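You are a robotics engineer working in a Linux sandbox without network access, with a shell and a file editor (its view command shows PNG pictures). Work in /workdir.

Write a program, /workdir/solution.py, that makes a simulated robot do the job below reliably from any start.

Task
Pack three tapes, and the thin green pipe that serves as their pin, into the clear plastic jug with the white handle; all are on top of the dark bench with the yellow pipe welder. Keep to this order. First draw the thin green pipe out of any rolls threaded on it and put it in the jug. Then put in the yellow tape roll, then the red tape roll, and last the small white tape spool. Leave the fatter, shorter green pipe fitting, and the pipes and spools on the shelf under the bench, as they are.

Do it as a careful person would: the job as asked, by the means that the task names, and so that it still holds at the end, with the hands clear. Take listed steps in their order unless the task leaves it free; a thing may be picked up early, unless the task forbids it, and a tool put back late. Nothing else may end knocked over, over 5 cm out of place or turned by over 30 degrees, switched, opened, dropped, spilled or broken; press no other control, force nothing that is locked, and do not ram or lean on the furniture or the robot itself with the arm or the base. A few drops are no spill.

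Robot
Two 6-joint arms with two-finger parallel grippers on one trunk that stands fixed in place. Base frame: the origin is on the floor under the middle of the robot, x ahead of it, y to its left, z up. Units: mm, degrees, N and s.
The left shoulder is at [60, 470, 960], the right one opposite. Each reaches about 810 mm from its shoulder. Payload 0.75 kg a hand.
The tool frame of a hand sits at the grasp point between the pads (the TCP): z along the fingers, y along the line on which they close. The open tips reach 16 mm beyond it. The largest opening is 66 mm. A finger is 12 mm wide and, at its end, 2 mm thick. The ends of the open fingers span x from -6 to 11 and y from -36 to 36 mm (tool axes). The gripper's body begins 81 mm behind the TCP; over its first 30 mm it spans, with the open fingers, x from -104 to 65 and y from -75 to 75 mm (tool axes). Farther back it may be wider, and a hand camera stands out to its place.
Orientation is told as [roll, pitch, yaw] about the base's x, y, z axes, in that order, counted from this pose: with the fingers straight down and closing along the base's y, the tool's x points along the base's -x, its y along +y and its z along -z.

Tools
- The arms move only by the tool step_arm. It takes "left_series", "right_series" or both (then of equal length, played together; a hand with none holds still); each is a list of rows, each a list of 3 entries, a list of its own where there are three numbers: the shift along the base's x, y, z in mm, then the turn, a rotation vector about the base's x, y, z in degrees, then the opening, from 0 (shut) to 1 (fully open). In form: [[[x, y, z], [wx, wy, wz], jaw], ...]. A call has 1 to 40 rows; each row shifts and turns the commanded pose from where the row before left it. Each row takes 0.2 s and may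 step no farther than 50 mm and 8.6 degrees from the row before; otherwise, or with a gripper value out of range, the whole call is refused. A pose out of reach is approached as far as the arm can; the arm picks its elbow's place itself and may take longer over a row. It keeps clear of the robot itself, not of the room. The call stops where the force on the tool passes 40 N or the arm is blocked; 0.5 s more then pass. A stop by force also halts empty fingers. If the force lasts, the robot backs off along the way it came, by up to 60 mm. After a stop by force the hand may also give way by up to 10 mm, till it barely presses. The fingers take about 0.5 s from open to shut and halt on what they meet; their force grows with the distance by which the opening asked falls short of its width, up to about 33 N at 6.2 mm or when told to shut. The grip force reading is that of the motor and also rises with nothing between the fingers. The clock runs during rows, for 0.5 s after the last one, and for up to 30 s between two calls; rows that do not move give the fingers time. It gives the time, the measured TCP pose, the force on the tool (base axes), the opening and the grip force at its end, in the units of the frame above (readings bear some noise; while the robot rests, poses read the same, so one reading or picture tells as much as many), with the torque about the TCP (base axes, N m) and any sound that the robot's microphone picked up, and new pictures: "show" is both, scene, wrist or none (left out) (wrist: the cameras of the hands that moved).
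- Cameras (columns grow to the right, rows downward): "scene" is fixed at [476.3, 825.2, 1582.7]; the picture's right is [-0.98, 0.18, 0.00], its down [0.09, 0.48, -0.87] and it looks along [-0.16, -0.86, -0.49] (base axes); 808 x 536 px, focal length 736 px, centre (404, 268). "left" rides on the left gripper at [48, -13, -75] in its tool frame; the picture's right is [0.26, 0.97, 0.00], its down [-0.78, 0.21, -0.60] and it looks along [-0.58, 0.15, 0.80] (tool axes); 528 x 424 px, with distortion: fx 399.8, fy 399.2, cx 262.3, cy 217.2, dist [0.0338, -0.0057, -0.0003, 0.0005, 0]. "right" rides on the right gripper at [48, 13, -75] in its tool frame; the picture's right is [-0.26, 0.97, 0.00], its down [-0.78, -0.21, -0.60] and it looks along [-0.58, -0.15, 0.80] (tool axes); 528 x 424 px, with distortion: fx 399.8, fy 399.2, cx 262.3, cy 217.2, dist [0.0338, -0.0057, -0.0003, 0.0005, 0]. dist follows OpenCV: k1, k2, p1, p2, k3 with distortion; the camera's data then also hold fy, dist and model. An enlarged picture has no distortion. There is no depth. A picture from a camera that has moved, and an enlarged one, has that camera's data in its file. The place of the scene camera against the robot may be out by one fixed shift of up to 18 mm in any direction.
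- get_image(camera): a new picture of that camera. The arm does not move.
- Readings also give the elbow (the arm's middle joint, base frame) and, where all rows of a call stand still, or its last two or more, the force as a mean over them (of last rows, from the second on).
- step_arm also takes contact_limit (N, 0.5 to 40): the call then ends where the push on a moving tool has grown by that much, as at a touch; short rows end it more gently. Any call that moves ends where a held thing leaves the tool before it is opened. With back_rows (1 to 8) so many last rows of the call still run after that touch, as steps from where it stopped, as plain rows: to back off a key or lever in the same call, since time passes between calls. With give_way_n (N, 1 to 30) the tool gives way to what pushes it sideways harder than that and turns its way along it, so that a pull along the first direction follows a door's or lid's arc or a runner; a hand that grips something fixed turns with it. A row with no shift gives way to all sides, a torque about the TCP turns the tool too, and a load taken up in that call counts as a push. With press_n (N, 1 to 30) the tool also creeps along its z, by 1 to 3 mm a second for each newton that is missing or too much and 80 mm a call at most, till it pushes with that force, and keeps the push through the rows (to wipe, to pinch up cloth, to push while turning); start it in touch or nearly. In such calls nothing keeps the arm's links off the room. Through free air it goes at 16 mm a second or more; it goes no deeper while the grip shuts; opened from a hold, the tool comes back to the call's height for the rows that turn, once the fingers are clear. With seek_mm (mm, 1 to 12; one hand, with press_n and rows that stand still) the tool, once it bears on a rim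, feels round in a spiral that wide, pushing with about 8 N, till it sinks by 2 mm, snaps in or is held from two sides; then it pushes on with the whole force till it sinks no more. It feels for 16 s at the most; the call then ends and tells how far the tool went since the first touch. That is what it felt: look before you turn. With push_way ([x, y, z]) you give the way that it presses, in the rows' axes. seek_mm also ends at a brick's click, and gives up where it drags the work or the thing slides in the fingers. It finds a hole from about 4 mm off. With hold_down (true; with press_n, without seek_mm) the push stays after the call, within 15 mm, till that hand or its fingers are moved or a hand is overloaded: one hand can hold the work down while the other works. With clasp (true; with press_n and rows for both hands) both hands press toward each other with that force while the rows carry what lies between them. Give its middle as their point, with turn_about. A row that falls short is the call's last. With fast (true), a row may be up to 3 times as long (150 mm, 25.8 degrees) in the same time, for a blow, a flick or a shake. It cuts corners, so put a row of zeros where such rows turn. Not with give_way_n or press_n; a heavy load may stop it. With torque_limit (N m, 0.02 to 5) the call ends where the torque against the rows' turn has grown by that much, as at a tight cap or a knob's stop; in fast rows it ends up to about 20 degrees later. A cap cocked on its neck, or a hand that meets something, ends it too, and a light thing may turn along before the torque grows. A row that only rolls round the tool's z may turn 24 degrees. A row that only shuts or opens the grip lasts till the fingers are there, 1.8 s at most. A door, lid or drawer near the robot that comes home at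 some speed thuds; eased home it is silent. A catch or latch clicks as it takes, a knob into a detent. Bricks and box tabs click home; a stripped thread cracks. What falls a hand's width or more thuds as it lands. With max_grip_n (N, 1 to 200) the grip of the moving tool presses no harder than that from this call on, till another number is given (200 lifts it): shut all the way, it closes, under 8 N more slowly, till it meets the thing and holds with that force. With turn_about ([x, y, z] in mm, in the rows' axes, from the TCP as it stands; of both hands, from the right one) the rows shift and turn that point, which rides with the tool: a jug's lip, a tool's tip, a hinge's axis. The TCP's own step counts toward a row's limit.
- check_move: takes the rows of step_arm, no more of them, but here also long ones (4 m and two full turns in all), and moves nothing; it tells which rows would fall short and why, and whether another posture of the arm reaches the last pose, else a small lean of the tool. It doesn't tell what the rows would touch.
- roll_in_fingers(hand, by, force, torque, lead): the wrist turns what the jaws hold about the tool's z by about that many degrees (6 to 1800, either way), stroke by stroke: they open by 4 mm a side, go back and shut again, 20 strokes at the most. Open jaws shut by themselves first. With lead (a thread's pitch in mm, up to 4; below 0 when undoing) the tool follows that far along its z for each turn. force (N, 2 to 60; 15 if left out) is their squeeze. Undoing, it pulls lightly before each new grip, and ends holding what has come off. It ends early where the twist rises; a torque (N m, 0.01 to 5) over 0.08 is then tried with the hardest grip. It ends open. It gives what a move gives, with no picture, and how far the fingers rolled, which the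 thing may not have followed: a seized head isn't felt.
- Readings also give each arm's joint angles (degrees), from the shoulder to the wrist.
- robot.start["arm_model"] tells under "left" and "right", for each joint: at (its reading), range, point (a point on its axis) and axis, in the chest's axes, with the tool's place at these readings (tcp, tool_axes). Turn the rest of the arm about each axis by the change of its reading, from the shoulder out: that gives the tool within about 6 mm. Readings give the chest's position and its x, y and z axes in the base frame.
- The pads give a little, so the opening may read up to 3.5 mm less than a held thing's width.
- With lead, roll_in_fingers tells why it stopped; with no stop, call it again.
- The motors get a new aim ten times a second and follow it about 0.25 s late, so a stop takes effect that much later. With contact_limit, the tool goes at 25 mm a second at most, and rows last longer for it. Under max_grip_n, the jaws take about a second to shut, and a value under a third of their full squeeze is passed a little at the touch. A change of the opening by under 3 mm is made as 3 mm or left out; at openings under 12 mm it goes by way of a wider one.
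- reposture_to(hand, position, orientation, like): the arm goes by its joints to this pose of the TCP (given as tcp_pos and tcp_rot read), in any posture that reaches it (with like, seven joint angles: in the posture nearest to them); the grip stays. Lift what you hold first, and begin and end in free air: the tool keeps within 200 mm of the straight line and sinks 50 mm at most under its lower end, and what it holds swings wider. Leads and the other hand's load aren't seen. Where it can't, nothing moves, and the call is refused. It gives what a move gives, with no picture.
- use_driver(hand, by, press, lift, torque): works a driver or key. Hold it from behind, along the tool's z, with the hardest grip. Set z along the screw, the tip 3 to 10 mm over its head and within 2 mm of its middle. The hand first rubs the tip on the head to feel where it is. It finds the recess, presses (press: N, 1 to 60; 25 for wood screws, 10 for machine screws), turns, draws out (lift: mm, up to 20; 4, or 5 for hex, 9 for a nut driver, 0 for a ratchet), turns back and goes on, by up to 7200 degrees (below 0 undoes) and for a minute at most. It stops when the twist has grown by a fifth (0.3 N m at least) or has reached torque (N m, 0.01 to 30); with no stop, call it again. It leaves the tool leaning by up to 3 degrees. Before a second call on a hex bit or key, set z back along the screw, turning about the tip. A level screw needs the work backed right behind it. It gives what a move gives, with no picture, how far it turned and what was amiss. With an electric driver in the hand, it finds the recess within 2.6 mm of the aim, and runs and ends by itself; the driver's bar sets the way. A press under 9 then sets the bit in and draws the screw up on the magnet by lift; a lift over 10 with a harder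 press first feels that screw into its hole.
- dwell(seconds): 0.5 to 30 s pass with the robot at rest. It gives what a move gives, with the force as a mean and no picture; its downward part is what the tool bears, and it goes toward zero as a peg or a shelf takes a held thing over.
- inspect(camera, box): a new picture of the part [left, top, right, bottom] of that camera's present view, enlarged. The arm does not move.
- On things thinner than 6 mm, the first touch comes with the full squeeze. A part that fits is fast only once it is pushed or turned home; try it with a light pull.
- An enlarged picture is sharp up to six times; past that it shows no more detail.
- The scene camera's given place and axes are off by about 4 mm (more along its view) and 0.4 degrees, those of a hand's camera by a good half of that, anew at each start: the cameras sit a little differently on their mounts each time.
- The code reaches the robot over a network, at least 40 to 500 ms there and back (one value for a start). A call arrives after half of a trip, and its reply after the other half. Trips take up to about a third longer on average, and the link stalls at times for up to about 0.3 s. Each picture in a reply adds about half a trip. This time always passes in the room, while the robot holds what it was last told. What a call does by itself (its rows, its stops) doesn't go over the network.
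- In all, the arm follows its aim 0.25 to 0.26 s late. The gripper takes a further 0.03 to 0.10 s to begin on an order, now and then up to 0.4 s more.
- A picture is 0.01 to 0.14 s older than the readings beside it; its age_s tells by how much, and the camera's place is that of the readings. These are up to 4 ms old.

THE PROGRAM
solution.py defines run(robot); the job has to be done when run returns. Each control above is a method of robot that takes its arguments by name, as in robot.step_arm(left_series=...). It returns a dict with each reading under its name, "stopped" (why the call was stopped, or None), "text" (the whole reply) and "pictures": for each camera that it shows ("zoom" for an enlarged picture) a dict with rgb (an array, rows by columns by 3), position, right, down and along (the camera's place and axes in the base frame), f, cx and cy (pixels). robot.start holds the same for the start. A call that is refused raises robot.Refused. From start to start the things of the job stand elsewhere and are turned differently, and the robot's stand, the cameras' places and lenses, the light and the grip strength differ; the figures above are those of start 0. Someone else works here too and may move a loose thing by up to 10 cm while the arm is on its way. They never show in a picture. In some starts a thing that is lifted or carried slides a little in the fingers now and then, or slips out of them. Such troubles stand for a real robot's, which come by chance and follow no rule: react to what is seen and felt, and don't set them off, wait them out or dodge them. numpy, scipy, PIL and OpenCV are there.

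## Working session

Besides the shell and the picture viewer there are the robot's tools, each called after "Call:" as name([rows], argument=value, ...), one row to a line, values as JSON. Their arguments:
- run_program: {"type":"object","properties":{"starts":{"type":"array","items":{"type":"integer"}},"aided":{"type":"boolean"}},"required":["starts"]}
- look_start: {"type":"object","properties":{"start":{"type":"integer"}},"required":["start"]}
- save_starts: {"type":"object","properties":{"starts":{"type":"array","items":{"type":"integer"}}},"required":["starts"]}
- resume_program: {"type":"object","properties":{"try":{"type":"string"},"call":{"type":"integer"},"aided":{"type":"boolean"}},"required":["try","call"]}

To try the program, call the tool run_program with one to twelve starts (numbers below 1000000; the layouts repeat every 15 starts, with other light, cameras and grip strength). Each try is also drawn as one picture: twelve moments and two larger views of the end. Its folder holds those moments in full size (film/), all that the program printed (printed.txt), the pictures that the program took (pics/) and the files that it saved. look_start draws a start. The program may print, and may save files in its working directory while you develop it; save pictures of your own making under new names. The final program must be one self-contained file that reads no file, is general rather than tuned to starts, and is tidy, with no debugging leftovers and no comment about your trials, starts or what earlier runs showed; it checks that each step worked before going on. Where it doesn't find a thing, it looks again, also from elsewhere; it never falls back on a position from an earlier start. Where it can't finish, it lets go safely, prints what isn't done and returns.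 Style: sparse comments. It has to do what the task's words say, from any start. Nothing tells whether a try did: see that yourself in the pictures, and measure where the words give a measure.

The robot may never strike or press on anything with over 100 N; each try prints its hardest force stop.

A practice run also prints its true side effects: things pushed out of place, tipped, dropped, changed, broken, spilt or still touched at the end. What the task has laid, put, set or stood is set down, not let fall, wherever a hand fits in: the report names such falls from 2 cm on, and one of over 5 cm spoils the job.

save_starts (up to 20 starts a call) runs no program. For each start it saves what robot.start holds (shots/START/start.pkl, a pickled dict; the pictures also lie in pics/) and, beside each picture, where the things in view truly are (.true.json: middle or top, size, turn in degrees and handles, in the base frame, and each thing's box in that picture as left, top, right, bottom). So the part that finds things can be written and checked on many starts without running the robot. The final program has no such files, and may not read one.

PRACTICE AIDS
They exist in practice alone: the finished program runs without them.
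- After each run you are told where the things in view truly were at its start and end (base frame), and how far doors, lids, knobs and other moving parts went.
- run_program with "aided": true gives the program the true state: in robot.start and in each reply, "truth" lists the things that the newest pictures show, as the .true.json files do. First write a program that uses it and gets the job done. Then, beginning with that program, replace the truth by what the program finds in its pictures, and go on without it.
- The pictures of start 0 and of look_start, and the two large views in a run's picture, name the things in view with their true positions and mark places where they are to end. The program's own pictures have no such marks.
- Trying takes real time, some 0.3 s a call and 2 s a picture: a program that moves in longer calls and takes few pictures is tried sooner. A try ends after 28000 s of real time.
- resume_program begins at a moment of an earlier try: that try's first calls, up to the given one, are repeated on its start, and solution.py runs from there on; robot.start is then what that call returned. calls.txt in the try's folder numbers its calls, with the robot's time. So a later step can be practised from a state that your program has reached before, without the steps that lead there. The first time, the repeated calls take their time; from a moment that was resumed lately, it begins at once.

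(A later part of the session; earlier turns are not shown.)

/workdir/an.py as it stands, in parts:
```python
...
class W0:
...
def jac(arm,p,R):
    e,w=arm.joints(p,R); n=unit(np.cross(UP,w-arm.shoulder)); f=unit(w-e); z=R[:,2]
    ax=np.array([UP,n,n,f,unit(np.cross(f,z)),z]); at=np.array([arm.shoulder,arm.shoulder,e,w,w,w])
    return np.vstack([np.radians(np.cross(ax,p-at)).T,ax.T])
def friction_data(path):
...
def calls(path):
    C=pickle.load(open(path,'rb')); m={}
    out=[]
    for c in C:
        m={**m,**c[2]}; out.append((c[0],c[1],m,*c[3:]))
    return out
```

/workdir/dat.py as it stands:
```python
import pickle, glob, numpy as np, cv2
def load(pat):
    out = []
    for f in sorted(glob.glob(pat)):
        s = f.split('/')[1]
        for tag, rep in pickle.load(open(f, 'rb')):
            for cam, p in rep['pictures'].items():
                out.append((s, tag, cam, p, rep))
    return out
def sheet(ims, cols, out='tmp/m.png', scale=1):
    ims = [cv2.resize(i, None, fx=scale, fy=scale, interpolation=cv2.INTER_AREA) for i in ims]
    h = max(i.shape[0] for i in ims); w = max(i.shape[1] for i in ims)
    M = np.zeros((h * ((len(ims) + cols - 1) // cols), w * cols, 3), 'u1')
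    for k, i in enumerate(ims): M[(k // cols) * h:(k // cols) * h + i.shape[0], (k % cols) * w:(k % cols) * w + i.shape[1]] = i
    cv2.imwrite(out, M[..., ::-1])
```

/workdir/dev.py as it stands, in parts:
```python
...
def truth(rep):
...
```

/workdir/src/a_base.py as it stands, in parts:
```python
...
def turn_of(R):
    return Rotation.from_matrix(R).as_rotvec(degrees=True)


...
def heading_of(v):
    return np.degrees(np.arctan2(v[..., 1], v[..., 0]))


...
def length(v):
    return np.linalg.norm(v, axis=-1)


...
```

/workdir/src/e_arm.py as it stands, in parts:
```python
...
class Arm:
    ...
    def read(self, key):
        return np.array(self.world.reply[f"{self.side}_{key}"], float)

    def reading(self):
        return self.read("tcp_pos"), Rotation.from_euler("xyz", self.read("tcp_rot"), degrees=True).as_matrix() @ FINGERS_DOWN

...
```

```bash
cd /workdir; cat z_dev.py; cat dev.py; cat ev.py; cat an.py; cat tp.py; cat mont.py; ls runs; ls runs/009_start12 runs/009_start12/pics | head -80
```

```text
import pickle as _pk, time as _tm, traceback as _tb
_LOG = open("log.txt", "w")
_CALLS = []
np.set_printoptions(precision=1, suppress=True, linewidth=200)
def log(*a):
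    print(*a, file=_LOG, flush=True)
def _short(rep):
    out = []
    for t in rep.get("truth", []):
        k = {"short water pipe": "P", "plastic jug": "J", "insulating tape": "T", "thread tape": "W"}.get(t["name"])
        if k: out.append("%s%d,%d,%d/%d" % (k, *t["centre"], t.get("tilt", 0)))
    return " ".join(out)
_call = World.call
def _logged_call(self, tool, **o):
    rep = _call(self, tool, **o)
    keep = {k: v for k, v in rep.items() if k != "pictures"}
    keep["pictures"] = {c: {k: v for k, v in p.items() if k != "rgb"} for c, p in rep.get("pictures", {}).items()}
    _CALLS.append((tool, o, keep, dict(self.pose), {s: dict(a.load) for s, a in self.arms.items()}))
    n = len(_CALLS)
    if tool == "step_arm":
        for s in ("left", "right"):
            if s + "_series" in o:
                rows = o[s + "_series"]
                log("   ", n, s[0], rep["time_s"], len(rows), np.sum([r[0] for r in rows], 0), "->", np.array(rep[s + "_tcp_pos"]), np.array(rep[s + "_tcp_rot"]), "F", np.array(rep[s + "_wrist_force"]).round(), "w", rep[s + "_gripper_width"], rep["stopped"] or "")
    else:
        log("   ", n, tool, o, _short(rep))
    return rep
World.call = _logged_call
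def _fmt(x):
    if isinstance(x, Arm): return x.side
    if isinstance(x, np.ndarray) and x.shape == (3, 3): return "R(%d,%d)" % (heading_of(x[:, 2] - 0.05 * x[:, 0]), angle_between(x[:, 2], -UP))
    if isinstance(x, (tuple, list)): return "(" + " ".join(_fmt(y) for y in x) + ")"
    if callable(x): return x.__name__
    return str(x)
def _wrap(cls, name, result=False):
    f = getattr(cls, name, None)
    if f is None: return
    def g(self, *a, **k):
        log(name, *([self.side] if cls is Arm else []), *[_fmt(x) for x in a], *[f"{x}={_fmt(y)}" for x, y in k.items()])
        try:
            r = f(self, *a, **k)
        except Setback as e:
            log("SETBACK in", name, e); raise
        if result: log(" =>", name, _fmt(r))
        return r
    setattr(cls, name, g)
for _n in ("watch", "pick", "shift", "draw_pipe", "put_in_jug", "let_go", "find", "pack", "recover", "set_down", "survey", "finish"): _wrap(Job, _n)
for _n in ("approach", "arrangement", "in_jug"): _wrap(Job, _n, True)
for _n in ("travel", "settle"): _wrap(Arm, _n)
_run = run
def run(robot):
    t0 = _tm.process_time()
    s = robot.start
    _CALLS.append(None); _CALLS.pop()
    try:
        _run(robot)
    except Exception:
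        log(_tb.format_exc()); print(_tb.format_exc()[-300:])
    finally:
        keep = {k: v for k, v in s.items() if k != "pictures"}
        keep["pictures"] = {c: {k: v for k, v in p.items() if k != "rgb"} for c, p in s.get("pictures", {}).items()}
        _pk.dump([("start", {}, keep, {}, {})] + _CALLS, open("calls.pkl", "wb"))
        log("cpu", round(_tm.process_time() - t0), "calls", len(_CALLS))
import glob
for _f in sorted(glob.glob('/workdir/src/[a-c]_*.py')): exec(compile(open(_f).read(), _f, 'exec'))
from dat import load, sheet
def truth(rep):
    o = {}
    for t in rep['truth']:
        c = np.array(t['centre'])
        if t['name'] == 'plastic jug': o['jug'] = (c - 22 * level(t['yaw']), rotation([0, 0, t['yaw']]))
        if t['name'] == 'short water pipe': o['pipe'] = (c, np.eye(3))
        if t['name'] == 'insulating tape': o['red' if 'yellow' in o else 'yellow'] = (c + [0,0,.4], np.eye(3))
        if t['name'] == 'thread tape': o['white'] = (c, np.eye(3))
    return o
def draw(im, v, shape, p, R, col):
    q, n, l, c = v.outline(shape, p[None], R[None], 4)
    for u in v.project(q[0][l[0] > 0]):
        if abs(u).max() < 3000: cv2.circle(im, (int(round(u[0] * 4)), int(round(u[1] * 4))), 3, col, -1, cv2.LINE_AA, 2)
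def reading(rep, side):
    return np.array(rep[side + '_tcp_pos']), Rotation.from_euler('xyz', rep[side + '_tcp_rot'], degrees=True).as_matrix() @ FINGERS_DOWN
def mkview(cam, pic, rep):
    v = View(pic)
    if cam in ('left', 'right'):
        p, R = reading(rep, cam)
        for s in (-1, 1):
            v.cover(p + finger_points(rep[cam + '_gripper_width'], s, FINGER[:5, 0]) @ R.T)
    return v
import sys,re,glob
# events: changes of the true state along a run, with the step headings
for f in sorted(glob.glob(sys.argv[1]+'/log.txt')):
    print('==',f); last={}; head=''
    for l in open(f):
        l=l.rstrip()
        if not l.startswith(' '):
            if l.startswith(('pick','shift','draw','put','SETBACK','let_go','find','recover','NOT','Traceback')):
                if l.startswith('SETBACK') and head.startswith('SETBACK'): continue
                print(l[:150])
            head=l; continue
        m=re.findall(r'([PJTW])(-?\d+),(-?\d+),(-?\d+)/(\d+)',l)
        if m:
            seen={}
            two=sum(x[0]=='T' for x in m)==2
            for k,*v in m:
                if k=='T':
                    if not two: continue
                    k='R' if 'Y' in seen else 'Y'
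                seen[k]=list(map(int,v))
            ch=[f"{k}{v[0]},{v[1]},{v[2]}/{v[3]}" for k,v in seen.items() if k not in last or max(abs(a-b) for a,b in zip(v,last[k]))>int(sys.argv[2] if len(sys.argv)>2 else 4)]
            for k,v in seen.items():
                if any(c[0]==k for c in ch): last[k]=v
            if ch: print('     ',l.split()[0],' '.join(ch))
import glob,pickle,sys
for _f in sorted(glob.glob('/workdir/src/[a-f]_*.py')):
    if '/d_' not in _f: exec(compile(open(_f).read(), _f, 'exec'))
np.set_printoptions(precision=1, suppress=True, linewidth=200)
class W0:
    def __init__(s,rep):
        s.reply=rep; s.pose={k:(np.zeros(3),np.eye(3)) for k in('left','right')}; s.arms={k:Arm(s,k) for k in('left','right')}
def jac(arm,p,R):
    e,w=arm.joints(p,R); n=unit(np.cross(UP,w-arm.shoulder)); f=unit(w-e); z=R[:,2]
    ax=np.array([UP,n,n,f,unit(np.cross(f,z)),z]); at=np.array([arm.shoulder,arm.shoulder,e,w,w,w])
    return np.vstack([np.radians(np.cross(ax,p-at)).T,ax.T])
def friction_data(path):
    C=pickle.load(open(path,'rb')); w=W0(C[0][2]); out=[]
    cmd={s:a.reading() for s,a in w.arms.items()}
    for k,(tool,o,rep,*_) in enumerate(C[1:],1):
        if tool!='step_arm': continue
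        for s,a in w.arms.items():
            if s+'_series' not in o: continue
            q0=a.read('joint angles'); p,R=cmd[s]
            for r in o[s+'_series']: p=p+r[0]; R=rotation(r[1])@R
            old=w.reply; w.reply=rep; pm,Rm=a.reading(); q1=a.read('joint angles')
            if rep['stopped']: p,R=pm,Rm
            cmd[s]=(p,R); J=jac(a,pm,Rm)
            dq=np.linalg.solve(J,np.r_[p-pm,turn_of(R@Rm.T)])
            tau=np.degrees(J[:3].T)@a.read('wrist_force')/1000+J[3:].T@a.read('moment')
            out.append((k,s,(q1-q0)[[0,1,3,4,5,6]],dq,tau,q1,p-pm)); w.reply=old
        w.reply=rep
    return out
if __name__=='__main__':
    for k,s,mv,dq,tau,q,d in friction_data('runs/009_start12/calls.pkl'):
        if s=='left' and k>62: print(k,'moved',mv,'off',dq.round(1),'tau',tau,d)
    C=pickle.load(open('runs/009_start8/calls.pkl','rb')); w=W0(C[19][2])
    L,Rr=w.arms['left'],w.arms['right']
    a=np.vstack(L.points(44)); b=np.vstack(Rr.points(44)); A=placed(a,*L.pose()); B=placed(b,*Rr.pose())
    d,i=cKDTree(A).query(B)
    for j in d.argsort()[:6]: print(d[j].round(1),'left',a[i[j]],'right',b[j])
def calls(path):
    C=pickle.load(open(path,'rb')); m={}
    out=[]
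    for c in C:
        m={**m,**c[2]}; out.append((c[0],c[1],m,*c[3:]))
    return out
import glob,pickle,json,time,sys
for _f in sorted(glob.glob('/workdir/src/[a-f]_*.py')):
    if '/d_' not in _f: exec(compile(open(_f).read(), _f, 'exec'))
from dev import truth
class W:
    def __init__(s,n):
        s.reply=pickle.load(open(f'shots/{n}/start.pkl','rb'))
        s.pose=truth({'truth':json.load(open(f'shots/{n}/pics/000_scene.true.json'))['things']})
        for k in('left','right'): s.pose[k]=(np.zeros(3),np.eye(3))
        s.bench=860; s.arms={k:Arm(s,k) for k in('left','right')}
    def obstacles(s,arm):
        yield 'bench', lambda q:q[...,2]-s.bench
        for n in SHAPES:
            if n in s.pose: yield n, lambda q,n=n:SHAPES[n].distance((q-s.pose[n][0])@s.pose[n][1])
def ang(R):
    z=R[:,2]; e=Rotation.from_matrix(R@FINGERS_DOWN).as_euler('ZYZ',degrees=True); return (round(float(heading_of(z if z[2]>-.999 else -R[:,0]))),round(float(angle_between(z,-UP))))
for n in range(15):
    w=W(n); t0=time.time()
    if 'white' not in w.pose: w.pose['white']=(w.pose['pipe'][0]-[0,0,47],np.eye(3))
    P=w.pose['pipe'][0]; J=w.pose['jug'][0]
    spots=np.stack(grid(P[0]+np.array([-45,-30,-15,0]),np.arange(P[1]-60,P[1]+390,15),[P[2]]),-1)
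    spots=spots[SHAPES['jug'].distance((spots-J)@w.pose['jug'][1])>45]
    sh=np.vstack([[0,0,0],spots-P]); print('layout',n,P[:2],J[:2].round())
    for a,b in(('left','right'),('right','left')):
        A,B=w.arms[a],w.arms[b]
        rel,rp,rR=release(A,'yellow',(np.array([0,23.5,12.]),np.eye(3)),22)
        relp,pp,pR=release(A,'pipe',hand_hold(A,P+[0,0,45],hand_axes(0,45),w.pose['pipe']),28)
        parts=[]
        for arm,G in((B,forks(w,'yellow')),(A,grasps(w,'pipe')),(A,grasps(w,'yellow')),(A,grasps(w,'white'))):
            c=G.shifted(sh).rated(arm,('bench',),ORDER).reshape(len(sh),-1); parts.append((c.min(1),G.R[c.argmin(1)]))
        tot=sum(p[0] for p in parts)
        for tag,m in(('here',np.arange(len(sh))==0),('same',sh[:,1]+P[1]<J[1]),('over',sh[:,1]+P[1]>J[1])):
            if not m.any() or rp is None: continue
            k=np.where(m,tot+length(sh)/100,1e9).argmin()
            if np.isfinite(tot[k]) and m[k]: print('  ',a,'rel %.1f z%d'%(rel,rp[2]),ang(rR),'pipe %.1f'%relp,tag,sh[k,:2],'tot %.1f'%tot[k],[(round(float(p[0][k]),1),ang(p[1][k])) for p in parts])
    print('   t',round(time.time()-t0,1))
import sys
from PIL import Image
def mont(files, out, cols=2, scale=1.0):
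    ims=[Image.open(f).convert('RGB') for f in files]
    ims=[i.resize((int(i.width*scale),int(i.height*scale)),Image.LANCZOS) if scale!=1 else i for i in ims]
    w=max(i.width for i in ims); h=max(i.height for i in ims)
    M=Image.new('RGB',(w*cols,h*((len(ims)+cols-1)//cols)))
    for k,i in enumerate(ims): M.paste(i,((k%cols)*w,(k//cols)*h))
    M.save(out)
if __name__=='__main__':
    mont(sys.argv[4:],sys.argv[1],int(sys.argv[2]),float(sys.argv[3]))
002_start7
003_start4
004_start19
004_start6
004_start8
005_start8
006_start20
006_start21
006_start22
006_start23
006_start24
006_start25
006_start26
006_start27
007_start5
008_start12
008_start8
009_start12
009_start8
010_start13
010_start21
010_start4
010_start5
010_start7
010_start8
runs/009_start12:
calls.pkl
calls.txt
film
film.png
log.txt
pics
printed.txt
solution.py

runs/009_start12/pics:
000_left.json
000_left.png
000_right.json
000_right.png
000_scene.json
000_scene.png
002_left.json
002_left.png
005_right.json
005_right.png
009_right.json
009_right.png
011_right.json
011_right.png
031_right.json
031_right.png
035_right.json
035_right.png
038_right.json
038_right.png
047_left.json
047_left.png
050_left.json
050_left.png
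068_scene.json
068_scene.png
069_right.json
069_right.png
075_right.json
075_right.png
081_left.json
081_left.png
082_right.json
082_right.png
093_left.json
093_left.png
094_scene.json
094_scene.png
100_left.json
100_left.png
104_left.json
104_left.png
107_left.json
107_left.png
116_left.json
116_left.png
117_right.json
117_right.png
124_left.json
124_left.png
125_scene.json
125_scene.png
130_left.json
130_left.png
133_left.json
133_left.png
136_left.json
136_left.png
146_left.json
146_left.png
147_right.json
147_right.png
153_left.json
153_left.png
154_scene.json
154_scene.png
159_left.json
159_left.png
162_left.json
```

View /workdir/start0/pics/000_scene.png

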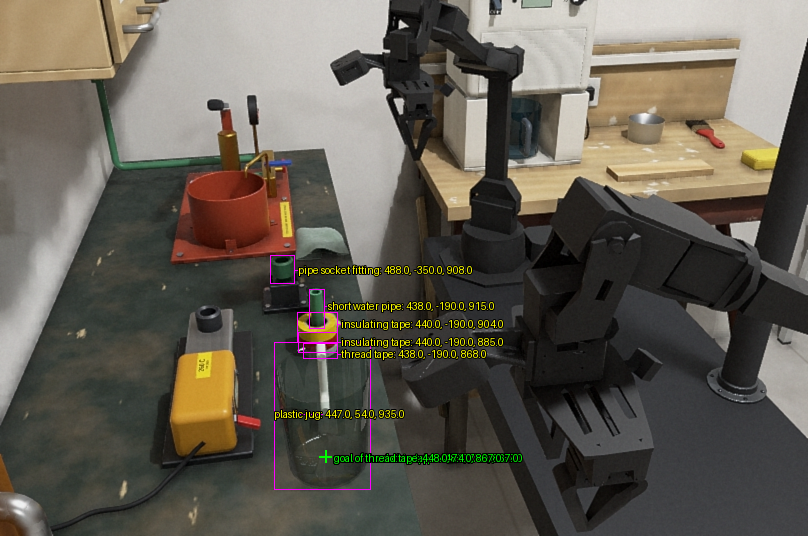

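View /workdir/runs/009_start12/film.png

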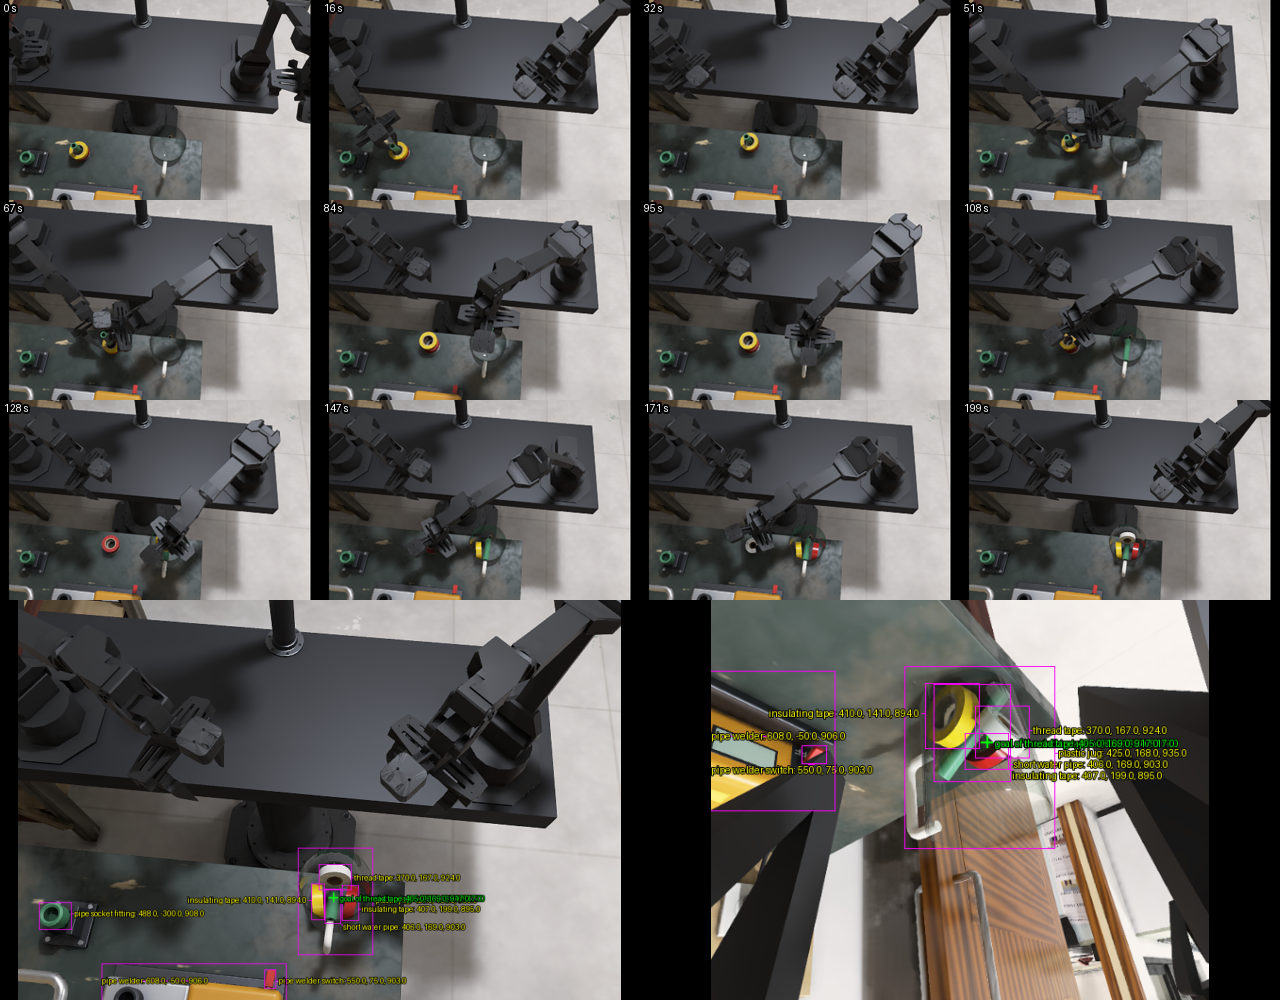

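```bash
cd /workdir; sed -n 45,110p runs/009_start12/log.txt | cut -c1-190; cat runs/009_start12/printed.txt | head; cat shots/0/pics/000_scene.true.json | head -c 2500
```

```text
travel right [ 293.5 -167.7 1088.6] R(52,15)
    23 r 32.5 9 [-100.1 -131.7   84.6] -> [ 297.4 -162.4 1103.3] [  0.2 -17.5  52. ] F [5. 9. 0.] w 66.0 
settle right [ 293.5 -167.7 1088.6] R(52,15) 6 2
    24 r 33.6 2 [ -3.9  -5.3 -14.7] -> [ 293.3 -168.8 1092. ] [  0.3 -15.8  52. ] F [10. 12.  7.] w 66.0 
    25 get_image {'camera': 'right'} P397,-38,915/0 J427,169,935/0 T398,-38,904/0 T398,-38,885/0 W397,-38,868/0
draw_pipe left right
approach right yellow <lambda>
travel right [364.7 -70.9 956.5] R(45,66)
    26 r 36.5 9 [  71.4   97.9 -135.5] -> [349.  -93.7 994.3] [ -1.1 -57.8  47.1] F [0. 1. 3.] w 43.9 
settle right [364.7 -70.9 956.5] R(45,66) 6 2
    27 r 38.2 5 [ 15.7  22.8 -37.8] -> [361.1 -70.5 953.2] [ -0.2 -65.5  45.7] F [ 2. -0.  7.] w 43.9 
    28 get_image {'camera': 'right'} P397,-38,915/0 J427,169,935/0 T398,-38,904/0 T398,-38,885/0 W397,-38,868/0
settle right [391.9 -43.8 949.4] R(45,66) 2.5 3
    29 r 40.1 5 [30.8 26.7 -3.8] -> [387.8 -46.5 945.3] [ -0.2 -65.8  45.4] F [ -9. -10.   3.] w 43.9 
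    30 r 41.0 1 [4.1 2.7 4.1] -> [392.4 -42.4 950.2] [ -0.3 -65.8  45.1] F [ -9. -10.   1.] w 43.9 
    31 get_image {'camera': 'right'} P397,-38,915/0 J427,169,935/0 T398,-38,904/0 T398,-38,885/0 W397,-38,868/0
    32 r 42.3 2 [ -0.5  -1.4 -11.8] -> [394.1 -40.5 942.2] [  0.3 -66.6  44.7] F [1. 3. 7.] w 43.9 
settle right [391.9 -43.8 927.4] R(45,66) 2 3
    33 r 43.4 2 [ -2.2  -3.3 -14.8] -> [392.1 -43.8 930. ] [  0.9 -66.5  44.3] F [1. 2. 8.] w 43.9 
    34 r 44.3 1 [-0.2 -0.  -2.6] -> [392.1 -44.  930. ] [  0.7 -66.5  43.8] F [-5. -5.  5.] w 44.2 
    35 r 45.1 1 [-0.2  0.2 -2.6] -> [392.6 -43.4 929.9] [  0.6 -66.2  44.5] F [-6. -5.  8.] w 43.9 
 => approach ([391.9 -43.8 927.4] R(45,66))
    36 r 46.8 5 [  0.   0. -25.] -> [395.7 -39.5 929.1] [  2.7 -68.9  42.6] F [-6. -6. 25.] w 43.9 
pick left pipe
approach left pipe grasps
travel left [ 388.3   -5.4 1005.4] R(-75,45)
    37 l 50.9 17 [ 109.  -286.1 -104.3] -> [ 389.4   -4.9 1005.4] [  0.  -45.1 -74.9] F [ 3. -2.  6.] w 43.9 
settle left [ 388.3   -5.4 1005.4] R(-75,45) 6 2
    38 get_image {'camera': 'left'} P401,-35,915/0 J427,169,935/0 T404,-33,904/0 T403,-35,885/0 W401,-35,868/0
settle left [400.  -31.1 985.7] R(-75,45) 2.5 3
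    39 l 52.7 4 [ 10.6 -26.2 -19.7] -> [397.2 -27.8 978.8] [ -0.7 -44.3 -74.5] F [-12.  16.  -2.] w 43.9 
    40 l 53.6 1 [ 2.8 -3.3  6.9] -> [399.7 -31.  984.1] [  0.3 -44.8 -75.2] F [-12.  16.  -2.] w 43.9 
    41 get_image {'camera': 'left'} P401,-35,915/0 J427,169,935/0 T404,-33,904/0 T403,-34,885/0 W401,-35,868/0
    42 l 54.9 2 [ 0.3 -0.1 -9.4] -> [401.6 -35.2 980.6] [  0.6 -45.8 -75.5] F [1. 1. 5.] w 43.9 
settle left [400.  -31.1 963.7] R(-75,45) 2 3
    43 l 56.0 2 [ -1.6   4.1 -16.9] -> [398.7 -33.6 964.4] [ -0.3 -45.2 -75.1] F [ 3. -4.  7.] w 43.9 
    44 l 56.9 1 [ 1.3  2.5 -0.7] -> [399.4 -31.7 961.4] [  0.  -44.7 -75.1] F [ 4. -4.  6.] w 43.9 
    45 l 57.7 1 [0.6 0.6 2.3] -> [399.1 -30.2 959.1] [ -0.6 -44.6 -74.5] F [ 5. -8.  5.] w 43.9 
 => approach ([400.  -31.1 963.7] R(-75,45))
    46 l 59.0 2 [0. 0. 0.] -> [399.3 -30.1 958.9] [ -0.6 -44.6 -74.4] F [ 4. -4.  5.] w 18.1 
    47 l 59.9 1 [0. 0. 6.] -> [399.3 -29.9 959. ] [ -0.7 -44.5 -74.2] F [-3.  3. -4.] w 18.1 
    47 r 59.9 1 [ 0.  0. -3.] -> [397.  -38.9 929.2] [  3.5 -69.3  41.7] F [-5. -5. 26.] w 43.9 
    48 l 60.8 1 [ 0.  -0.1  6. ] -> [399.2 -28.6 959.4] [ -0.8 -43.8 -74.3] F [-7.  7. -7.] w 18.1 
    48 r 60.8 1 [ 0.  0. -3.] -> [396.6 -38.3 929.3] [  3.6 -69.7  41.6] F [-4. -5. 28.] w 44.1 
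    49 l 61.7 1 [ 0.1 -0.8  6. ] -> [399.1 -27.2 959.5] [ -0.7 -43.  -74.4] F [-11.  10. -12.] w 18.1 
    49 r 61.7 1 [ 0.  0. -3.] -> [396.4 -37.1 929.5] [  4.1 -70.   41.4] F [-6. -6. 30.] w 44.2 
    50 l 62.6 1 [ 0.1 -1.5  6. ] -> [399.3 -26.3 960.3] [ -0.8 -42.1 -74.5] F [-16.  18. -17.] w 18.1 
    50 r 62.6 1 [ 0.  0. -3.] -> [396.2 -36.1 929.4] [  4.4 -70.4  41.2] F [-5. -4. 32.] w 44.4 
    51 l 63.4 1 [ 0.  -1.9  6. ] -> [399.7 -26.5 963.6] [ -0.9 -41.6 -74.4] F [-15.  19. -16.] w 18.1 
    51 r 63.4 1 [ 0.  0. -3.] -> [396.5 -35.7 929.2] [  5.  -70.7  40.5] F [-6. -5. 32.] w 44.2 
    52 l 64.3 1 [-0.2 -1.8  6. ] -> [400.9 -26.8 968.4] [ -1.  -41.3 -74.1] F [-17.  23. -16.] w 18.1 
    52 r 64.3 1 [ 0.  0. -3.] -> [397.1 -35.3 928.9] [  5.5 -71.1  40.1] F [-6. -6. 34.] w 44.1 
    53 l 65.2 1 [-0.8 -1.7  6. ] -> [402.2 -32.7 980.5] [ -1.2 -42.4 -73.6] F [-5.  7. -9.] w 18.1 
    53 r 65.2 1 [ 0.  0. -3.] -> [398.  -36.  928.7] [  5.9 -71.4  39.6] F [-8. -9. 36.] w 43.9 
    54 l 66.9 5 [-2.9  2.6 33.4] -> [ 401.3  -32.  1008.4] [ -1.3 -42.  -73.5] F [  0.   2. -10.] w 18.1 
    55 l 68.8 6 [-2.   1.9 50.5] -> [ 398.4  -35.3 1060.1] [ -1.9 -42.6 -73.5] F [ -1.   2. -10.] w 18.1 
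    56 get_image {'camera': 'scene'} P399,-39,1017/2 J427,169,935/0 T407,-29,904/0 T406,-31,885/0 W403,-32,868/0
    57 get_image {'camera': 'right'} P399,-39,1017/2 J427,169,935/0 T407,-29,904/0 T406,-31,885/0 W403,-32,868/0
    58 r 71.2 6 [ 0.  0. 46.] -> [395.  -42.1 929.8] [  0.8 -66.7  44.3] F [ 7. 10.  5.] w 44.1 
settle right [391.9 -43.8 949.4] R(45,66) 6 2
    59 r 72.4 2 [-3.1 -1.7 19.6] -> [390.7 -47.8 930.5] [ -2.1 -63.6  47. ] F [ 7.  8. -5.] w 43.9 
    60 r 73.5 2 [ 1.2  4.  18.9] -> [388.9 -47.3 938.2] [ -0.7 -64.1  45.7] F [ 3.  4. -9.] w 43.9 
    61 r 75.2 5 [-35.8 -35.3  38.6] -> [358.8 -77.5 985.1] [ -0.1 -67.   45.1] F [ 9. 12. -6.] w 43.9 
    62 get_image {'camera': 'right'} P400,-39,1021/2 J427,169,935/0 T395,-42,904/0 T400,-37,885/0 W403,-33,868/0
watch right [405.  170.2 935. ]
travel right [ 289.5  -44.2 1112.3] R(61,25)
{"time_s": 0.0, "things": [{"name": "short water pipe", "centre": [438.0, -190.0, 915.0], "size": [20.0, 20.0, 110.0], "yaw": -90.0, "tilt": 0, "foot_top_z": [860.0, 970.0], "box": [309, 289, 324, 328]}, {"name": "plastic jug", "centre": [447.0, 54.0, 935.0], "size": [161.0, 117.0, 150.0], "yaw": -93.0, "tilt": 0, "foot_top_z": [860.0, 1010.0], "handles": [[444.0, -18.0, 945.0]], "box": [274, 342, 370, 489]}, {"name": "insulating tape", "centre": [440.0, -190.0, 904.0], "size": [62.0, 62.0, 19.0], "yaw": 90.0, "tilt": 0, "foot_top_z": [895.0, 914.0], "box": [297, 312, 337, 342]}, {"name": "insulating tape", "centre": [440.0, -190.0, 885.0], "size": [62.0, 62.0, 19.0], "yaw": 90.0, "tilt": 0, "foot_top_z": [876.0, 895.0], "box": [298, 332, 337, 352]}, {"name": "thread tape", "centre": [438.0, -190.0, 868.0], "size": [56.0, 56.0, 16.0], "yaw": 90.0, "tilt": 0, "foot_top_z": [860.0, 876.0], "box": [303, 343, 337, 358]}, {"name":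 "pipe socket fitting", "centre": [488.0, -350.0, 908.0], "size": [40.0, 40.0, 76.0], "yaw": -90.0, "tilt": 0, "foot_top_z": [870.0, 946.0], "box": [270, 255, 294, 283]}]}
```

```bash
cd /workdir; cat > an3.py <<'E'
from an import *
D=[]
for f in sorted(glob.glob('runs/0[01][09]*/calls.pkl')):
    D+=friction_data(f)
dq=np.array([d[3] for d in D]); tau=np.array([d[4] for d in D]); mv=np.array([d[2] for d in D])
np.set_printoptions(precision=3)
for j in range(6):
    ok=(abs(dq).max(1)<8)&(abs(dq).max(1)>0.01)
    x,y=dq[ok,j],tau[ok,j]
    for _ in range(5):
        a=np.polyfit(x,y,1); r=y-np.polyval(a,x); k=abs(r)<2.5*r.std(); x,y=x[k],y[k]
    print(j,'Nm/deg',a,'res',r.std(),'n',len(x),'range',np.percentile(dq[ok,j],[2,25,50,75,98]))
    for s in(-1,1):
        m=ok&(s*mv[:,j]>1)
        print('    moving',s,m.sum(),'off',np.percentile(dq[m,j],[10,50,90]),'tau',np.percentile(tau[m,j],[10,50,90]))
E
python3 an3.py; grep -n "draw_pipe" -A60 runs/010_start21/log.txt | cut -c1-170 | sed -n 28,60p
```

```text
0 Nm/deg [-0.267  0.022] res 0.5144192788051256 n 479 range [-0.807 -0.07   0.165  0.366  0.951]
    moving -1 50 off [-0.203  0.214  0.481] tau [-0.345  0.412  3.015]
    moving 1 56 off [-0.451  0.005  0.589] tau [-2.746 -0.225  0.457]
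1 Nm/deg [-1.616 -0.802] res 3.5277476764095868 n 564 range [-4.246 -1.642  0.039  0.853  4.72 ]
    moving -1 106 off [-2.742 -1.591 -0.014] tau [-1.734 -0.076  4.328]
    moving 1 132 off [-0.86   0.584  1.228] tau [-3.285 -0.396  3.189]
2 Nm/deg [-1.96  -0.936] res 3.9918132718483212 n 569 range [-2.421 -1.068 -0.342  0.676  3.575]
    moving -1 164 off [-2.206 -0.921  1.452] tau [0.05  3.928 7.03 ]
    moving 1 160 off [-1.046  0.062  2.507] tau [-6.693 -4.258  0.159]
3 Nm/deg [-0.077  0.014] res 0.3650453723856546 n 492 range [-2.84  -0.854 -0.184  0.258  1.656]
    moving -1 73 off [-1.685 -0.549  1.115] tau [-0.255  0.152  0.989]
    moving 1 67 off [-1.668 -0.394  0.608] tau [-0.963 -0.106  0.216]
4 Nm/deg [0.482 0.434] res 2.740717520849473 n 589 range [-3.364 -0.965 -0.242  0.313  1.299]
    moving -1 208 off [-2.427 -0.271  0.55 ] tau [-4.775 -0.823  3.197]
    moving 1 116 off [-2.664  0.129  1.085] tau [-2.19   1.064  5.231]
5 Nm/deg [-0.008  0.001] res 0.04412446068923663 n 507 range [-1.961 -0.317  0.133  0.639  2.394]
    moving -1 96 off [-0.786  0.19   1.634] tau [-0.075  0.01   0.06 ]
    moving 1 93 off [-0.488  0.446  1.973] tau [-0.374 -0.023  0.053]
41-settle right [ 343.1 -145.2  964.3] R(150,35) 2.5 2
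42-    21 r 31.6 2 [-4.8  4.  -8.8] -> [ 342.7 -145.5  964.4] [ -0.3 -35.  150. ] F [-4. -3.  2.] w 44.0 
43- => approach ([ 343.1 -145.2  964.3] R(150,35))
44-    22 r 32.9 2 [0. 0. 0.] -> [ 342.2 -145.8  962.6] [  0.3 -35.2 149.8] F [-6. -6.  1.] w 19.0 
45-    23 r 33.8 1 [ 4.   2.8 25.6] -> [ 345.4 -145.1  967.8] [  0.  -34.6 149.9] F [-10.  -8. -14.] w 19.0 
46-    24 l 34.6 1 [ 0.  0. -6.] -> [ 337.5 -135.8  925.4] [  0.3 -75.1 -22.9] F [-1. 16.  8.] w 44.7 
47-    25 r 35.5 1 [-2.  -0.5  6. ] -> [ 345.4 -145.3  969.5] [  0.3 -34.6 149.7] F [ -3.  -3. -16.] w 19.0 
48-    26 l 36.5 1 [ 0.  0. -6.] -> [ 337.5 -136.8  926.5] [ -1.4 -75.7 -21.3] F [-0. 14. 10.] w 44.7 
49-    27 l 37.4 1 [ 0.  0. -6.] -> [ 337.3 -137.7  922.5] [ -0.9 -76.  -21.9] F [-1. 13. 13.] w 44.5 
50-    28 r 38.3 1 [-2.1 -0.4  6. ] -> [ 344.5 -146.1  971.2] [  0.9 -34.6 149.2] F [ -2.  -3. -19.] w 18.9 
51-    29 r 39.2 1 [-1.5  0.1  6. ] -> [ 343.2 -145.9  972.9] [  1.5 -34.7 148.9] F [  0.  -0. -22.] w 18.9 
52-    30 l 40.0 1 [ 0.  0. -6.] -> [ 335.8 -139.7  924.2] [ -1.  -76.7 -22.3] F [-1. 11. 15.] w 44.2 
53-    31 r 41.0 1 [-0.7 -0.   6. ] -> [ 342.7 -146.8  975.3] [  2.1 -34.7 148.5] F [ -1.  -1. -26.] w 18.9 
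54-    32 l 41.9 1 [ 0.  0. -6.] -> [ 335.5 -141.   926. ] [ -2.6 -77.3 -20.9] F [ 0.  3. 17.] w 44.2 
55-    33 l 42.8 1 [ 0.  0. -6.] -> [ 335.9 -141.2  925.8] [ -2.2 -77.8 -21.3] F [-2. 14. 20.] w 44.2 
56-    34 l 43.8 1 [ 0.  0. -6.] -> [ 336.3 -142.   925.1] [ -2.2 -78.1 -21.4] F [-2. 18. 22.] w 44.4 
57-    35 l 44.8 1 [ 0.  0. -6.] -> [ 336.4 -142.8  924.4] [ -3.1 -78.5 -20.6] F [-1. 17. 25.] w 44.2 
58-    36 r 45.7 1 [-0.4  0.6  6. ] -> [ 342.4 -147.   979. ] [  2.8 -34.2 148.1] F [ -8.  -7. -32.] w 19.0 
59-    37 l 46.6 1 [ 0.  0. -6.] -> [ 336.6 -143.1  920.3] [ -4.  -78.7 -19.8] F [-1. 11. 24.] w 44.2 
60-    38 r 48.4 5 [ 2.2 -2.4 37.6] -> [ 343.4 -142.  1039.2] [ -3.6 -35.1 152. ] F [ 0.  1. -8.] w 18.8 
61-    39 r 49.6 3 [-0.5 -0.6  8.6] -> [ 341.4 -145.4 1062.3] [  0.1 -35.9 149.7] F [-14. -11.  -5.] w 18.8 
62-    40 get_image {'camera': 'left'} P346,-145,1016/10 J335,30,935/0 T353,-150,887/44 T374,-191,879/20 W389,-233,868/0
63-    41 l 53.9 16 [ 0.1 -0.5 97.9] -> [ 332.2 -136.5  934.3] [  2.7 -71.9 -25. ] F [ 1.  4. -8.] w 44.0 
64-settle left [ 330.1 -136.2  951.1] R(-22,73) 8 2
65-    42 l 55.1 2 [-6.   2.6  8.8] -> [ 328.4 -137.1  948.8] [  1.2 -73.1 -23.9] F [  6. -24.  -6.] w 44.0 
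66-    43 l 56.6 4 [-51.4  23.6  18.3] -> [ 277.1 -114.6  973.1] [  0.1 -74.3 -22.8] F [  3. -23.  -6.] w 44.0 
67-    44 get_image {'camera': 'left'} P347,-145,1017/10 J335,30,935/0 T352,-149,881/24 T375,-191,879/20 W389,-233,868/0
68-watch left [352.8  17.1 935. ]
69-travel left [ 262.4  156.9 1109.5] R(-57,15)
70-    45 l 61.0 17 [-12.8 271.4 139.9] -> [ 263.8  152.1 1125.9] [ -0.9 -17.3 -54.8] F [ -0.   1. -10.] w 65.9 
71-settle left [ 262.4  156.9 1109.5] R(-57,15) 6 2
72-    46 l 62.1 2 [ -2.9   7.1 -24. ] -> [ 261.9  160.5 1108.2] [ -0.2 -14.9 -57. ] F [  7. -14.   9.] w 65.9 
73-put_in_jug right pipe
```

```bash
cd /workdir; cat > an3.py <<'E'
from an import *
np.set_printoptions(precision=2)
rows=[]
for f in sorted(glob.glob('runs/0[01][09]*/calls.pkl')):
    C=calls(f); w=W0(C[0][2]); last={}
    for k in range(1,len(C)):
        tool,o,rep=C[k][:3]
        if tool!='step_arm': continue
        for s,a in w.arms.items():
            if s+'_series' not in o or rep['stopped'] or C[k-1][2]['stopped']: continue
            w.reply=C[k-1][2]; p0,R0=a.reading(); t0=None; J0=jac(a,p0,R0); tau0=np.degrees(J0[:3].T)@a.read('wrist_force')/1000+J0[3:].T@a.read('moment'); F0=a.read('wrist_force'); M0=a.read('moment')
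            w.reply=rep; p1,R1=a.reading(); J=jac(a,p1,R1); F1=a.read('wrist_force'); M1=a.read('moment')
            d=np.sum([r[0] for r in o[s+'_series']],0); t=np.sum([r[1] for r in o[s+'_series']],0)
            if length(p1-p0)>8 or length(d)<3 or abs(F1[2])<15: continue
            dq=np.linalg.solve(J,np.r_[d-(p1-p0),t-turn_of(R1@R0.T)])
            dt=np.degrees(J[:3].T)@(F1-F0)/1000+J[3:].T@(M1-M0)
            rows.append((dq,dt)); print(f[5:16],k,s[0],d,'dq',dq,'dtau',dt,'M',M1)
dq=np.array([r[0] for r in rows]); dt=np.array([r[1] for r in rows])
print((dq*dt).sum(0)/(dq*dq).sum(0))
E
python3 an3.py | cut -c1-220 | tail -42
```

```text
010_start4/ 156 r [ -5.57   8.6  -13.37] dq [ 0.65  1.11  0.14 -0.26  0.39  0.58] dtau [-2.09 -5.65 -2.88  0.35 -0.14 -0.18] M [-0.36 -1.71 -0.97]
010_start4/ 157 r [ -5.7    4.16 -10.98] dq [ 0.16  1.02  0.17 -0.11  0.38  0.46] dtau [ 3.45  1.71  5.55 -1.13  3.59 -0.1 ] M [-0.57 -2.19 -1.2 ]
010_start5/ 45 r [-0.68 -0.3   6.  ] dq [-0.06 -0.47 -0.08  0.13  0.26  0.05] dtau [ 0.52  2.23  2.05 -0.46  0.49 -0.  ] M [ 0.17 -0.23 -0.26]
010_start5/ 49 l [ 0.  0. -6.] dq [ 0.01  0.29  0.24  0.21  0.01 -0.11] dtau [ 0.11 -2.52 -0.68 -0.    0.55 -0.09] M [-0.18  0.48 -0.36]
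010_start5/ 50 l [ 0.  0. -6.] dq [ 0.02  0.38  0.12  0.42  0.03 -0.32] dtau [-0.07 -0.54 -0.42  0.06 -0.    0.  ] M [-0.18  0.49 -0.4 ]
010_start5/ 51 l [ 0.  0. -6.] dq [ 0.04  0.23  0.18 -0.31 -0.12  0.39] dtau [-0.74 -0.32 -1.17  0.22 -0.37  0.04] M [-0.13  0.49 -0.41]
010_start5/ 52 r [-0.68  0.06  6.  ] dq [ 0.   -0.38 -0.34  0.12  0.16 -0.17] dtau [ 1.58  2.61  3.87 -1.07  1.71  0.02] M [ 0.21 -0.17 -0.29]
010_start5/ 53 l [ 0.  0. -6.] dq [-0.01  0.41  0.17  0.57  0.09 -0.62] dtau [-0.37 -2.26 -1.24  0.05  0.02 -0.13] M [-0.17  0.57 -0.41]
010_start5/ 54 r [-0.09  0.42  6.01] dq [ 0.01 -0.26 -0.09  0.29  0.19  0.13] dtau [ 1.37  2.23  2.71 -0.53  1.03  0.04] M [ 0.35 -0.06 -0.28]
010_start5/ 55 l [ 0.  0. -6.] dq [ 0.02  0.5   0.02  0.06 -0.07 -0.25] dtau [-0.43 -1.05 -0.69  0.2   0.08  0.12] M [-0.23  0.62 -0.37]
010_start5/ 56 l [ 0.  0. -6.] dq [-0.02  0.45 -0.12 -0.72 -0.06  0.72] dtau [-0.4   0.13 -1.64  0.28 -0.52  0.05] M [-0.13  0.65 -0.36]
010_start5/ 57 l [ 0.  0. -6.] dq [ 0.    0.49 -0.04  0.19  0.02 -0.2 ] dtau [ 0.46 -2.53 -0.35 -0.01  0.76 -0.02] M [-0.16  0.65 -0.35]
010_start5/ 58 l [ 0.  0. -6.] dq [-0.    0.43  0.01  0.09  0.01 -0.01] dtau [-0.25 -2.26  0.49 -0.13  0.68 -0.06] M [-0.22  0.69 -0.4 ]
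010_start5/ 59 l [ 0.  0. -6.] dq [ 0.04  0.04  0.55  0.63  0.1  -0.52] dtau [-0.49 -2.12 -0.87  0.12  0.34 -0.03] M [-0.3   0.66 -0.43]
010_start5/ 60 l [ 0.  0. -6.] dq [ 0.    0.14  0.14 -0.26 -0.12  0.11] dtau [ 0.61 -0.63 -0.23  0.    0.22  0.02] M [-0.23  0.7  -0.44]
010_start5/ 61 r [-1.05  0.72  6.  ] dq [ 0.12 -0.4  -0.18  0.17  0.17 -0.04] dtau [ 1.36  2.81  3.35 -1.14  1.09  0.02] M [ 0.24 -0.11 -0.28]
010_start5/ 62 r [-1.05  1.21  6.01] dq [ 0.11 -0.35  0.    0.22  0.08 -0.04] dtau [-0.16  0.13 -0.12  0.   -0.16 -0.07] M [ 0.31 -0.11 -0.23]
010_start5/ 120 r [ -2.73   2.26 -18.45] dq [ 0.25  1.52  0.64 -0.97 -0.12 -0.2 ] dtau [-0.24 -6.15 -3.35  1.23  0.56  0.08] M [-0.05  0.76  0.42]
010_start5/ 134 r [ -5.97  -9.07 -14.08] dq [-0.01  0.34  1.34  1.26  0.69 -0.3 ] dtau [  0.37  -6.35 -11.74  -0.84  -5.37  -0.33] M [-0.66 -0.26 -0.03]
010_start5/ 135 r [-6.65  3.4  -5.48] dq [0.7  0.46 0.   0.39 0.61 0.57] dtau [-0.74 -1.13 -0.89 -0.51 -0.29 -0.25] M [-0.81 -0.54  0.1 ]
010_start5/ 154 r [-4.14  0.73 -9.71] dq [ 0.02  0.92  0.09  0.5   0.55 -0.11] dtau [-0.95 -4.8  -5.47  0.18 -1.91 -0.14] M [-0.44 -0.44  0.1 ]
010_start5/ 156 r [ -0.81   5.3  -21.39] dq [0.42 1.83 0.3  0.11 0.2  0.21] dtau [ 0.22 -4.53  0.37 -0.23  1.35 -0.15] M [-0.76 -0.53  0.12]
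010_start8/ 27 r [ 3.62  2.32 11.18] dq [-0.08 -0.23 -1.08  0.66  0.37  0.24] dtau [ 3.93  8.93 11.45 -2.11  4.45  0.03] M [ 0.47 -0.39 -0.29]
010_start8/ 29 r [-1.15  0.16  6.  ] dq [ 0.06 -0.38 -0.04  0.2   0.27  0.03] dtau [ 0.37  1.71  1.52 -0.35  0.25 -0.07] M [ 0.51 -0.44 -0.29]
010_start8/ 30 l [ 0.  0. -6.] dq [ 0.03  0.48  0.25  0.4  -0.14 -0.55] dtau [ 2.48 -1.7   1.1  -0.33  2.35  0.07] M [-0.03  0.02 -0.12]
010_start8/ 31 l [ 0.  0. -6.] dq [-0.01  0.46 -0.1  -0.33  0.11  0.28] dtau [-1.49 -1.38 -1.94  0.69 -1.15  0.  ] M [-0.03  0.1  -0.26]
010_start8/ 32 l [ 0.  0. -6.] dq [ 0.03  0.29  0.17  0.14 -0.07 -0.36] dtau [ 1.99 -0.69  0.61 -0.28  1.21 -0.07] M [-0.11  0.11 -0.29]
010_start8/ 33 l [ 0.  0. -6.] dq [-0.06  0.29  0.08 -0.11 -0.14 -1.14] dtau [ 0.19 -1.71  0.18  0.16  1.09  0.32] M [ 0.22  0.05 -0.29]
010_start8/ 34 r [-1.57  0.7   6.  ] dq [ 0.14 -0.48  0.12  0.11 -0.05 -0.03] dtau [-0.38  1.64  0.67 -0.33 -0.38 -0.02] M [ 0.23 -0.46 -0.23]
010_start8/ 35 r [-1.57  0.52  6.  ] dq [ 0.16 -0.37 -0.11  0.1   0.06 -0.28] dtau [ 0.65  2.38  2.23 -0.36  0.58  0.02] M [ 0.3  -0.37 -0.27]
010_start8/ 36 r [-1.22  0.94  6.01] dq [-0.1  -0.28 -0.07  0.3  -0.03 -0.2 ] dtau [ 1.09  1.86  2.11 -0.18  0.76  0.07] M [ 0.3  -0.31 -0.33]
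010_start8/ 37 l [ 0.  0. -6.] dq [-0.    0.53  0.05  0.19  0.08 -0.4 ] dtau [ 0.62 -1.35 -0.48  0.27  0.47  0.11] M [ 0.32 -0.09 -0.11]
010_start8/ 69 r [-0.37 -0.73  5.99] dq [-0.2  -0.32  0.01  0.34  0.37 -0.31] dtau [ 0.54  1.23  0.93 -0.29  0.01 -0.02] M [ 0.31 -0.42 -0.32]
010_start8/ 70 r [-0.31 -0.97  5.99] dq [-0.14 -0.43  0.17  0.26 -0.17 -0.17] dtau [ 0.06  1.75  0.5  -0.34 -0.74 -0.01] M [ 0.35 -0.52 -0.39]
010_start8/ 72 r [ 0.04 -0.5   6.  ] dq [ 0.03 -0.23 -0.04  0.2   0.14 -0.06] dtau [ 0.98  1.41  1.79 -0.43  0.77 -0.04] M [ 0.23 -0.5  -0.36]
010_start8/ 73 l [ 0.  0. -6.] dq [-0.01  0.46  0.27  0.34  0.09 -0.64] dtau [-0.85 -0.77 -1.09  0.44 -0.58  0.11] M [ 0.21 -0.1  -0.02]
010_start8/ 74 l [ 0.  0. -6.] dq [-0.03  0.34  0.12 -0.27  0.01  0.03] dtau [ 0.22 -2.37 -1.63  0.47 -0.06 -0.01] M [ 0.19  0.01 -0.29]
010_start8/ 75 l [ 0.  0. -6.] dq [-0.04  0.45  0.03 -0.15  0.13 -0.39] dtau [ 1.16 -1.85  0.44 -0.15  1.41  0.04] M [ 0.24 -0.02 -0.22]
010_start8/ 76 l [ 0.  0. -6.] dq [-0.03  0.44  0.08  0.07  0.1  -0.23] dtau [-0.07 -0.59 -0.43  0.19 -0.12  0.06] M [ 0.28  0.   -0.38]
010_start8/ 77 l [ 0.  0. -6.] dq [ 0.    0.14  0.38 -0.12 -0.13 -0.35] dtau [ 1.01 -2.05 -0.31  0.04  1.03  0.01] M [ 0.29 -0.02 -0.33]
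010_start8/ 78 l [ 0.  0. -6.] dq [ 0.02  0.39  0.05 -0.21 -0.12  0.11] dtau [-0.82 -0.63 -1.14  0.42 -0.54  0.04] M [ 0.3  -0.07 -0.35]
[-1.93 -3.2  -6.25 -0.66 -0.08 -0.13]
```

```bash
cd /workdir; python3 - <<'E'
import json,pickle,numpy as np
from dev import *
for n in range(15):
    T=truth({'truth':json.load(open(f'shots/{n}/pics/000_scene.true.json'))['things']})
    P=T['pipe'][0];J=T['jug'][0]
    print(n,P[:2],J[:2].round(),'handle',round(heading_of(T['jug'][1][:,0]).item()),'dL %.0f dR %.0f'%(np.hypot(P[0]-60,P[1]-470),np.hypot(P[0]-60,P[1]+470)),'jug dL %.0f dR %.0f'%(np.hypot(J[0]-60,J[1]-470),np.hypot(J[0]-60,J[1]+470)))
s=pickle.load(open('shots/0/start.pkl','rb'))
for j in s['arm_model']['left']['joints'] if 'joints' in s['arm_model']['left'] else [s['arm_model']['left']]: print(j)
E
```

```text
0 [ 438. -190.] [448.  76.] handle -93 dL 761 dR 470 jug dL 553 dR 670
1 [ 388. -140.] [367. 124.] handle 48 dL 693 dR 465 jug dL 463 dR 668
2 [ 438. -140.] [457.  44.] handle 156 dL 718 dR 502 jug dL 582 dR 650
3 [ 438. -140.] [404.  58.] handle 82 dL 718 dR 502 jug dL 537 dR 630
4 [ 439. -190.] [439. -77.] handle 94 dL 761 dR 471 jug dL 665 dR 546
5 [ 488. -140.] [439.  30.] handle 8 dL 745 dR 540 jug dL 581 dR 627
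6 [ 338. -140.] [353.  17.] handle 144 dL 670 dR 431 jug dL 539 dR 568
7 [ 488. -140.] [474. 140.] handle 66 dL 745 dR 540 jug dL 530 dR 737
8 [ 388. -140.] [372.  37.] handle 95 dL 693 dR 465 jug dL 534 dR 595
9 [ 388. -140.] [365.  95.] handle 56 dL 693 dR 465 jug dL 483 dR 642
10 [ 338. -140.] [321. 174.] handle 94 dL 670 dR 431 jug dL 394 dR 695
11 [ 388. -190.] [400. 117.] handle -77 dL 737 dR 431 jug dL 490 dR 679
12 [ 439. -140.] [405. 170.] handle -3 dL 718 dR 503 jug dL 457 dR 727
13 [ 489. -140.] [457. -33.] handle 5 dL 746 dR 541 jug dL 641 dR 591
14 [ 488. -140.] [464.  28.] handle 81 dL 745 dR 540 jug dL 598 dR 641
{'at': [0.01, -16.5, 0.0, 80.87, -0.01, 116.08, -0.11], 'range': [[-175.0, 175.0], [-104.0, 70.0], [0.0, 0.0], [2.0, 178.0], [-175.0, 175.0], [-105.0, 126.0], [-175.0, 175.0]], 'point': [[60.0, 470.0, -48.1], [60.0, 470.0, 0.0], [60.0, 470.0, 0.0], [31.9, 470.0, 304.6], [212.2, 470.0, 391.1], [302.4, 470.0, 434.3], [301.6, 470.0, 329.6]], 'axis': [[0.0, 0.0, -1.0], [0.0002, 1.0, 0.0], [0.0, 0.0, 0.0], [0.0002, 1.0, 0.0], [-0.9016, 0.0001, -0.4326], [0.0001, 1.0, 0.0001], [0.0079, -0.0001, 1.0]], 'slides': [False, False, False, False, False, False, False], 'tcp': [300.9, 470.0, 234.6], 'tool_axes': [[-1.0, 0.0012, 0.0071], [0.0012, 1.0, 0.0001], [-0.0071, 0.0001, -1.0]]}
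```

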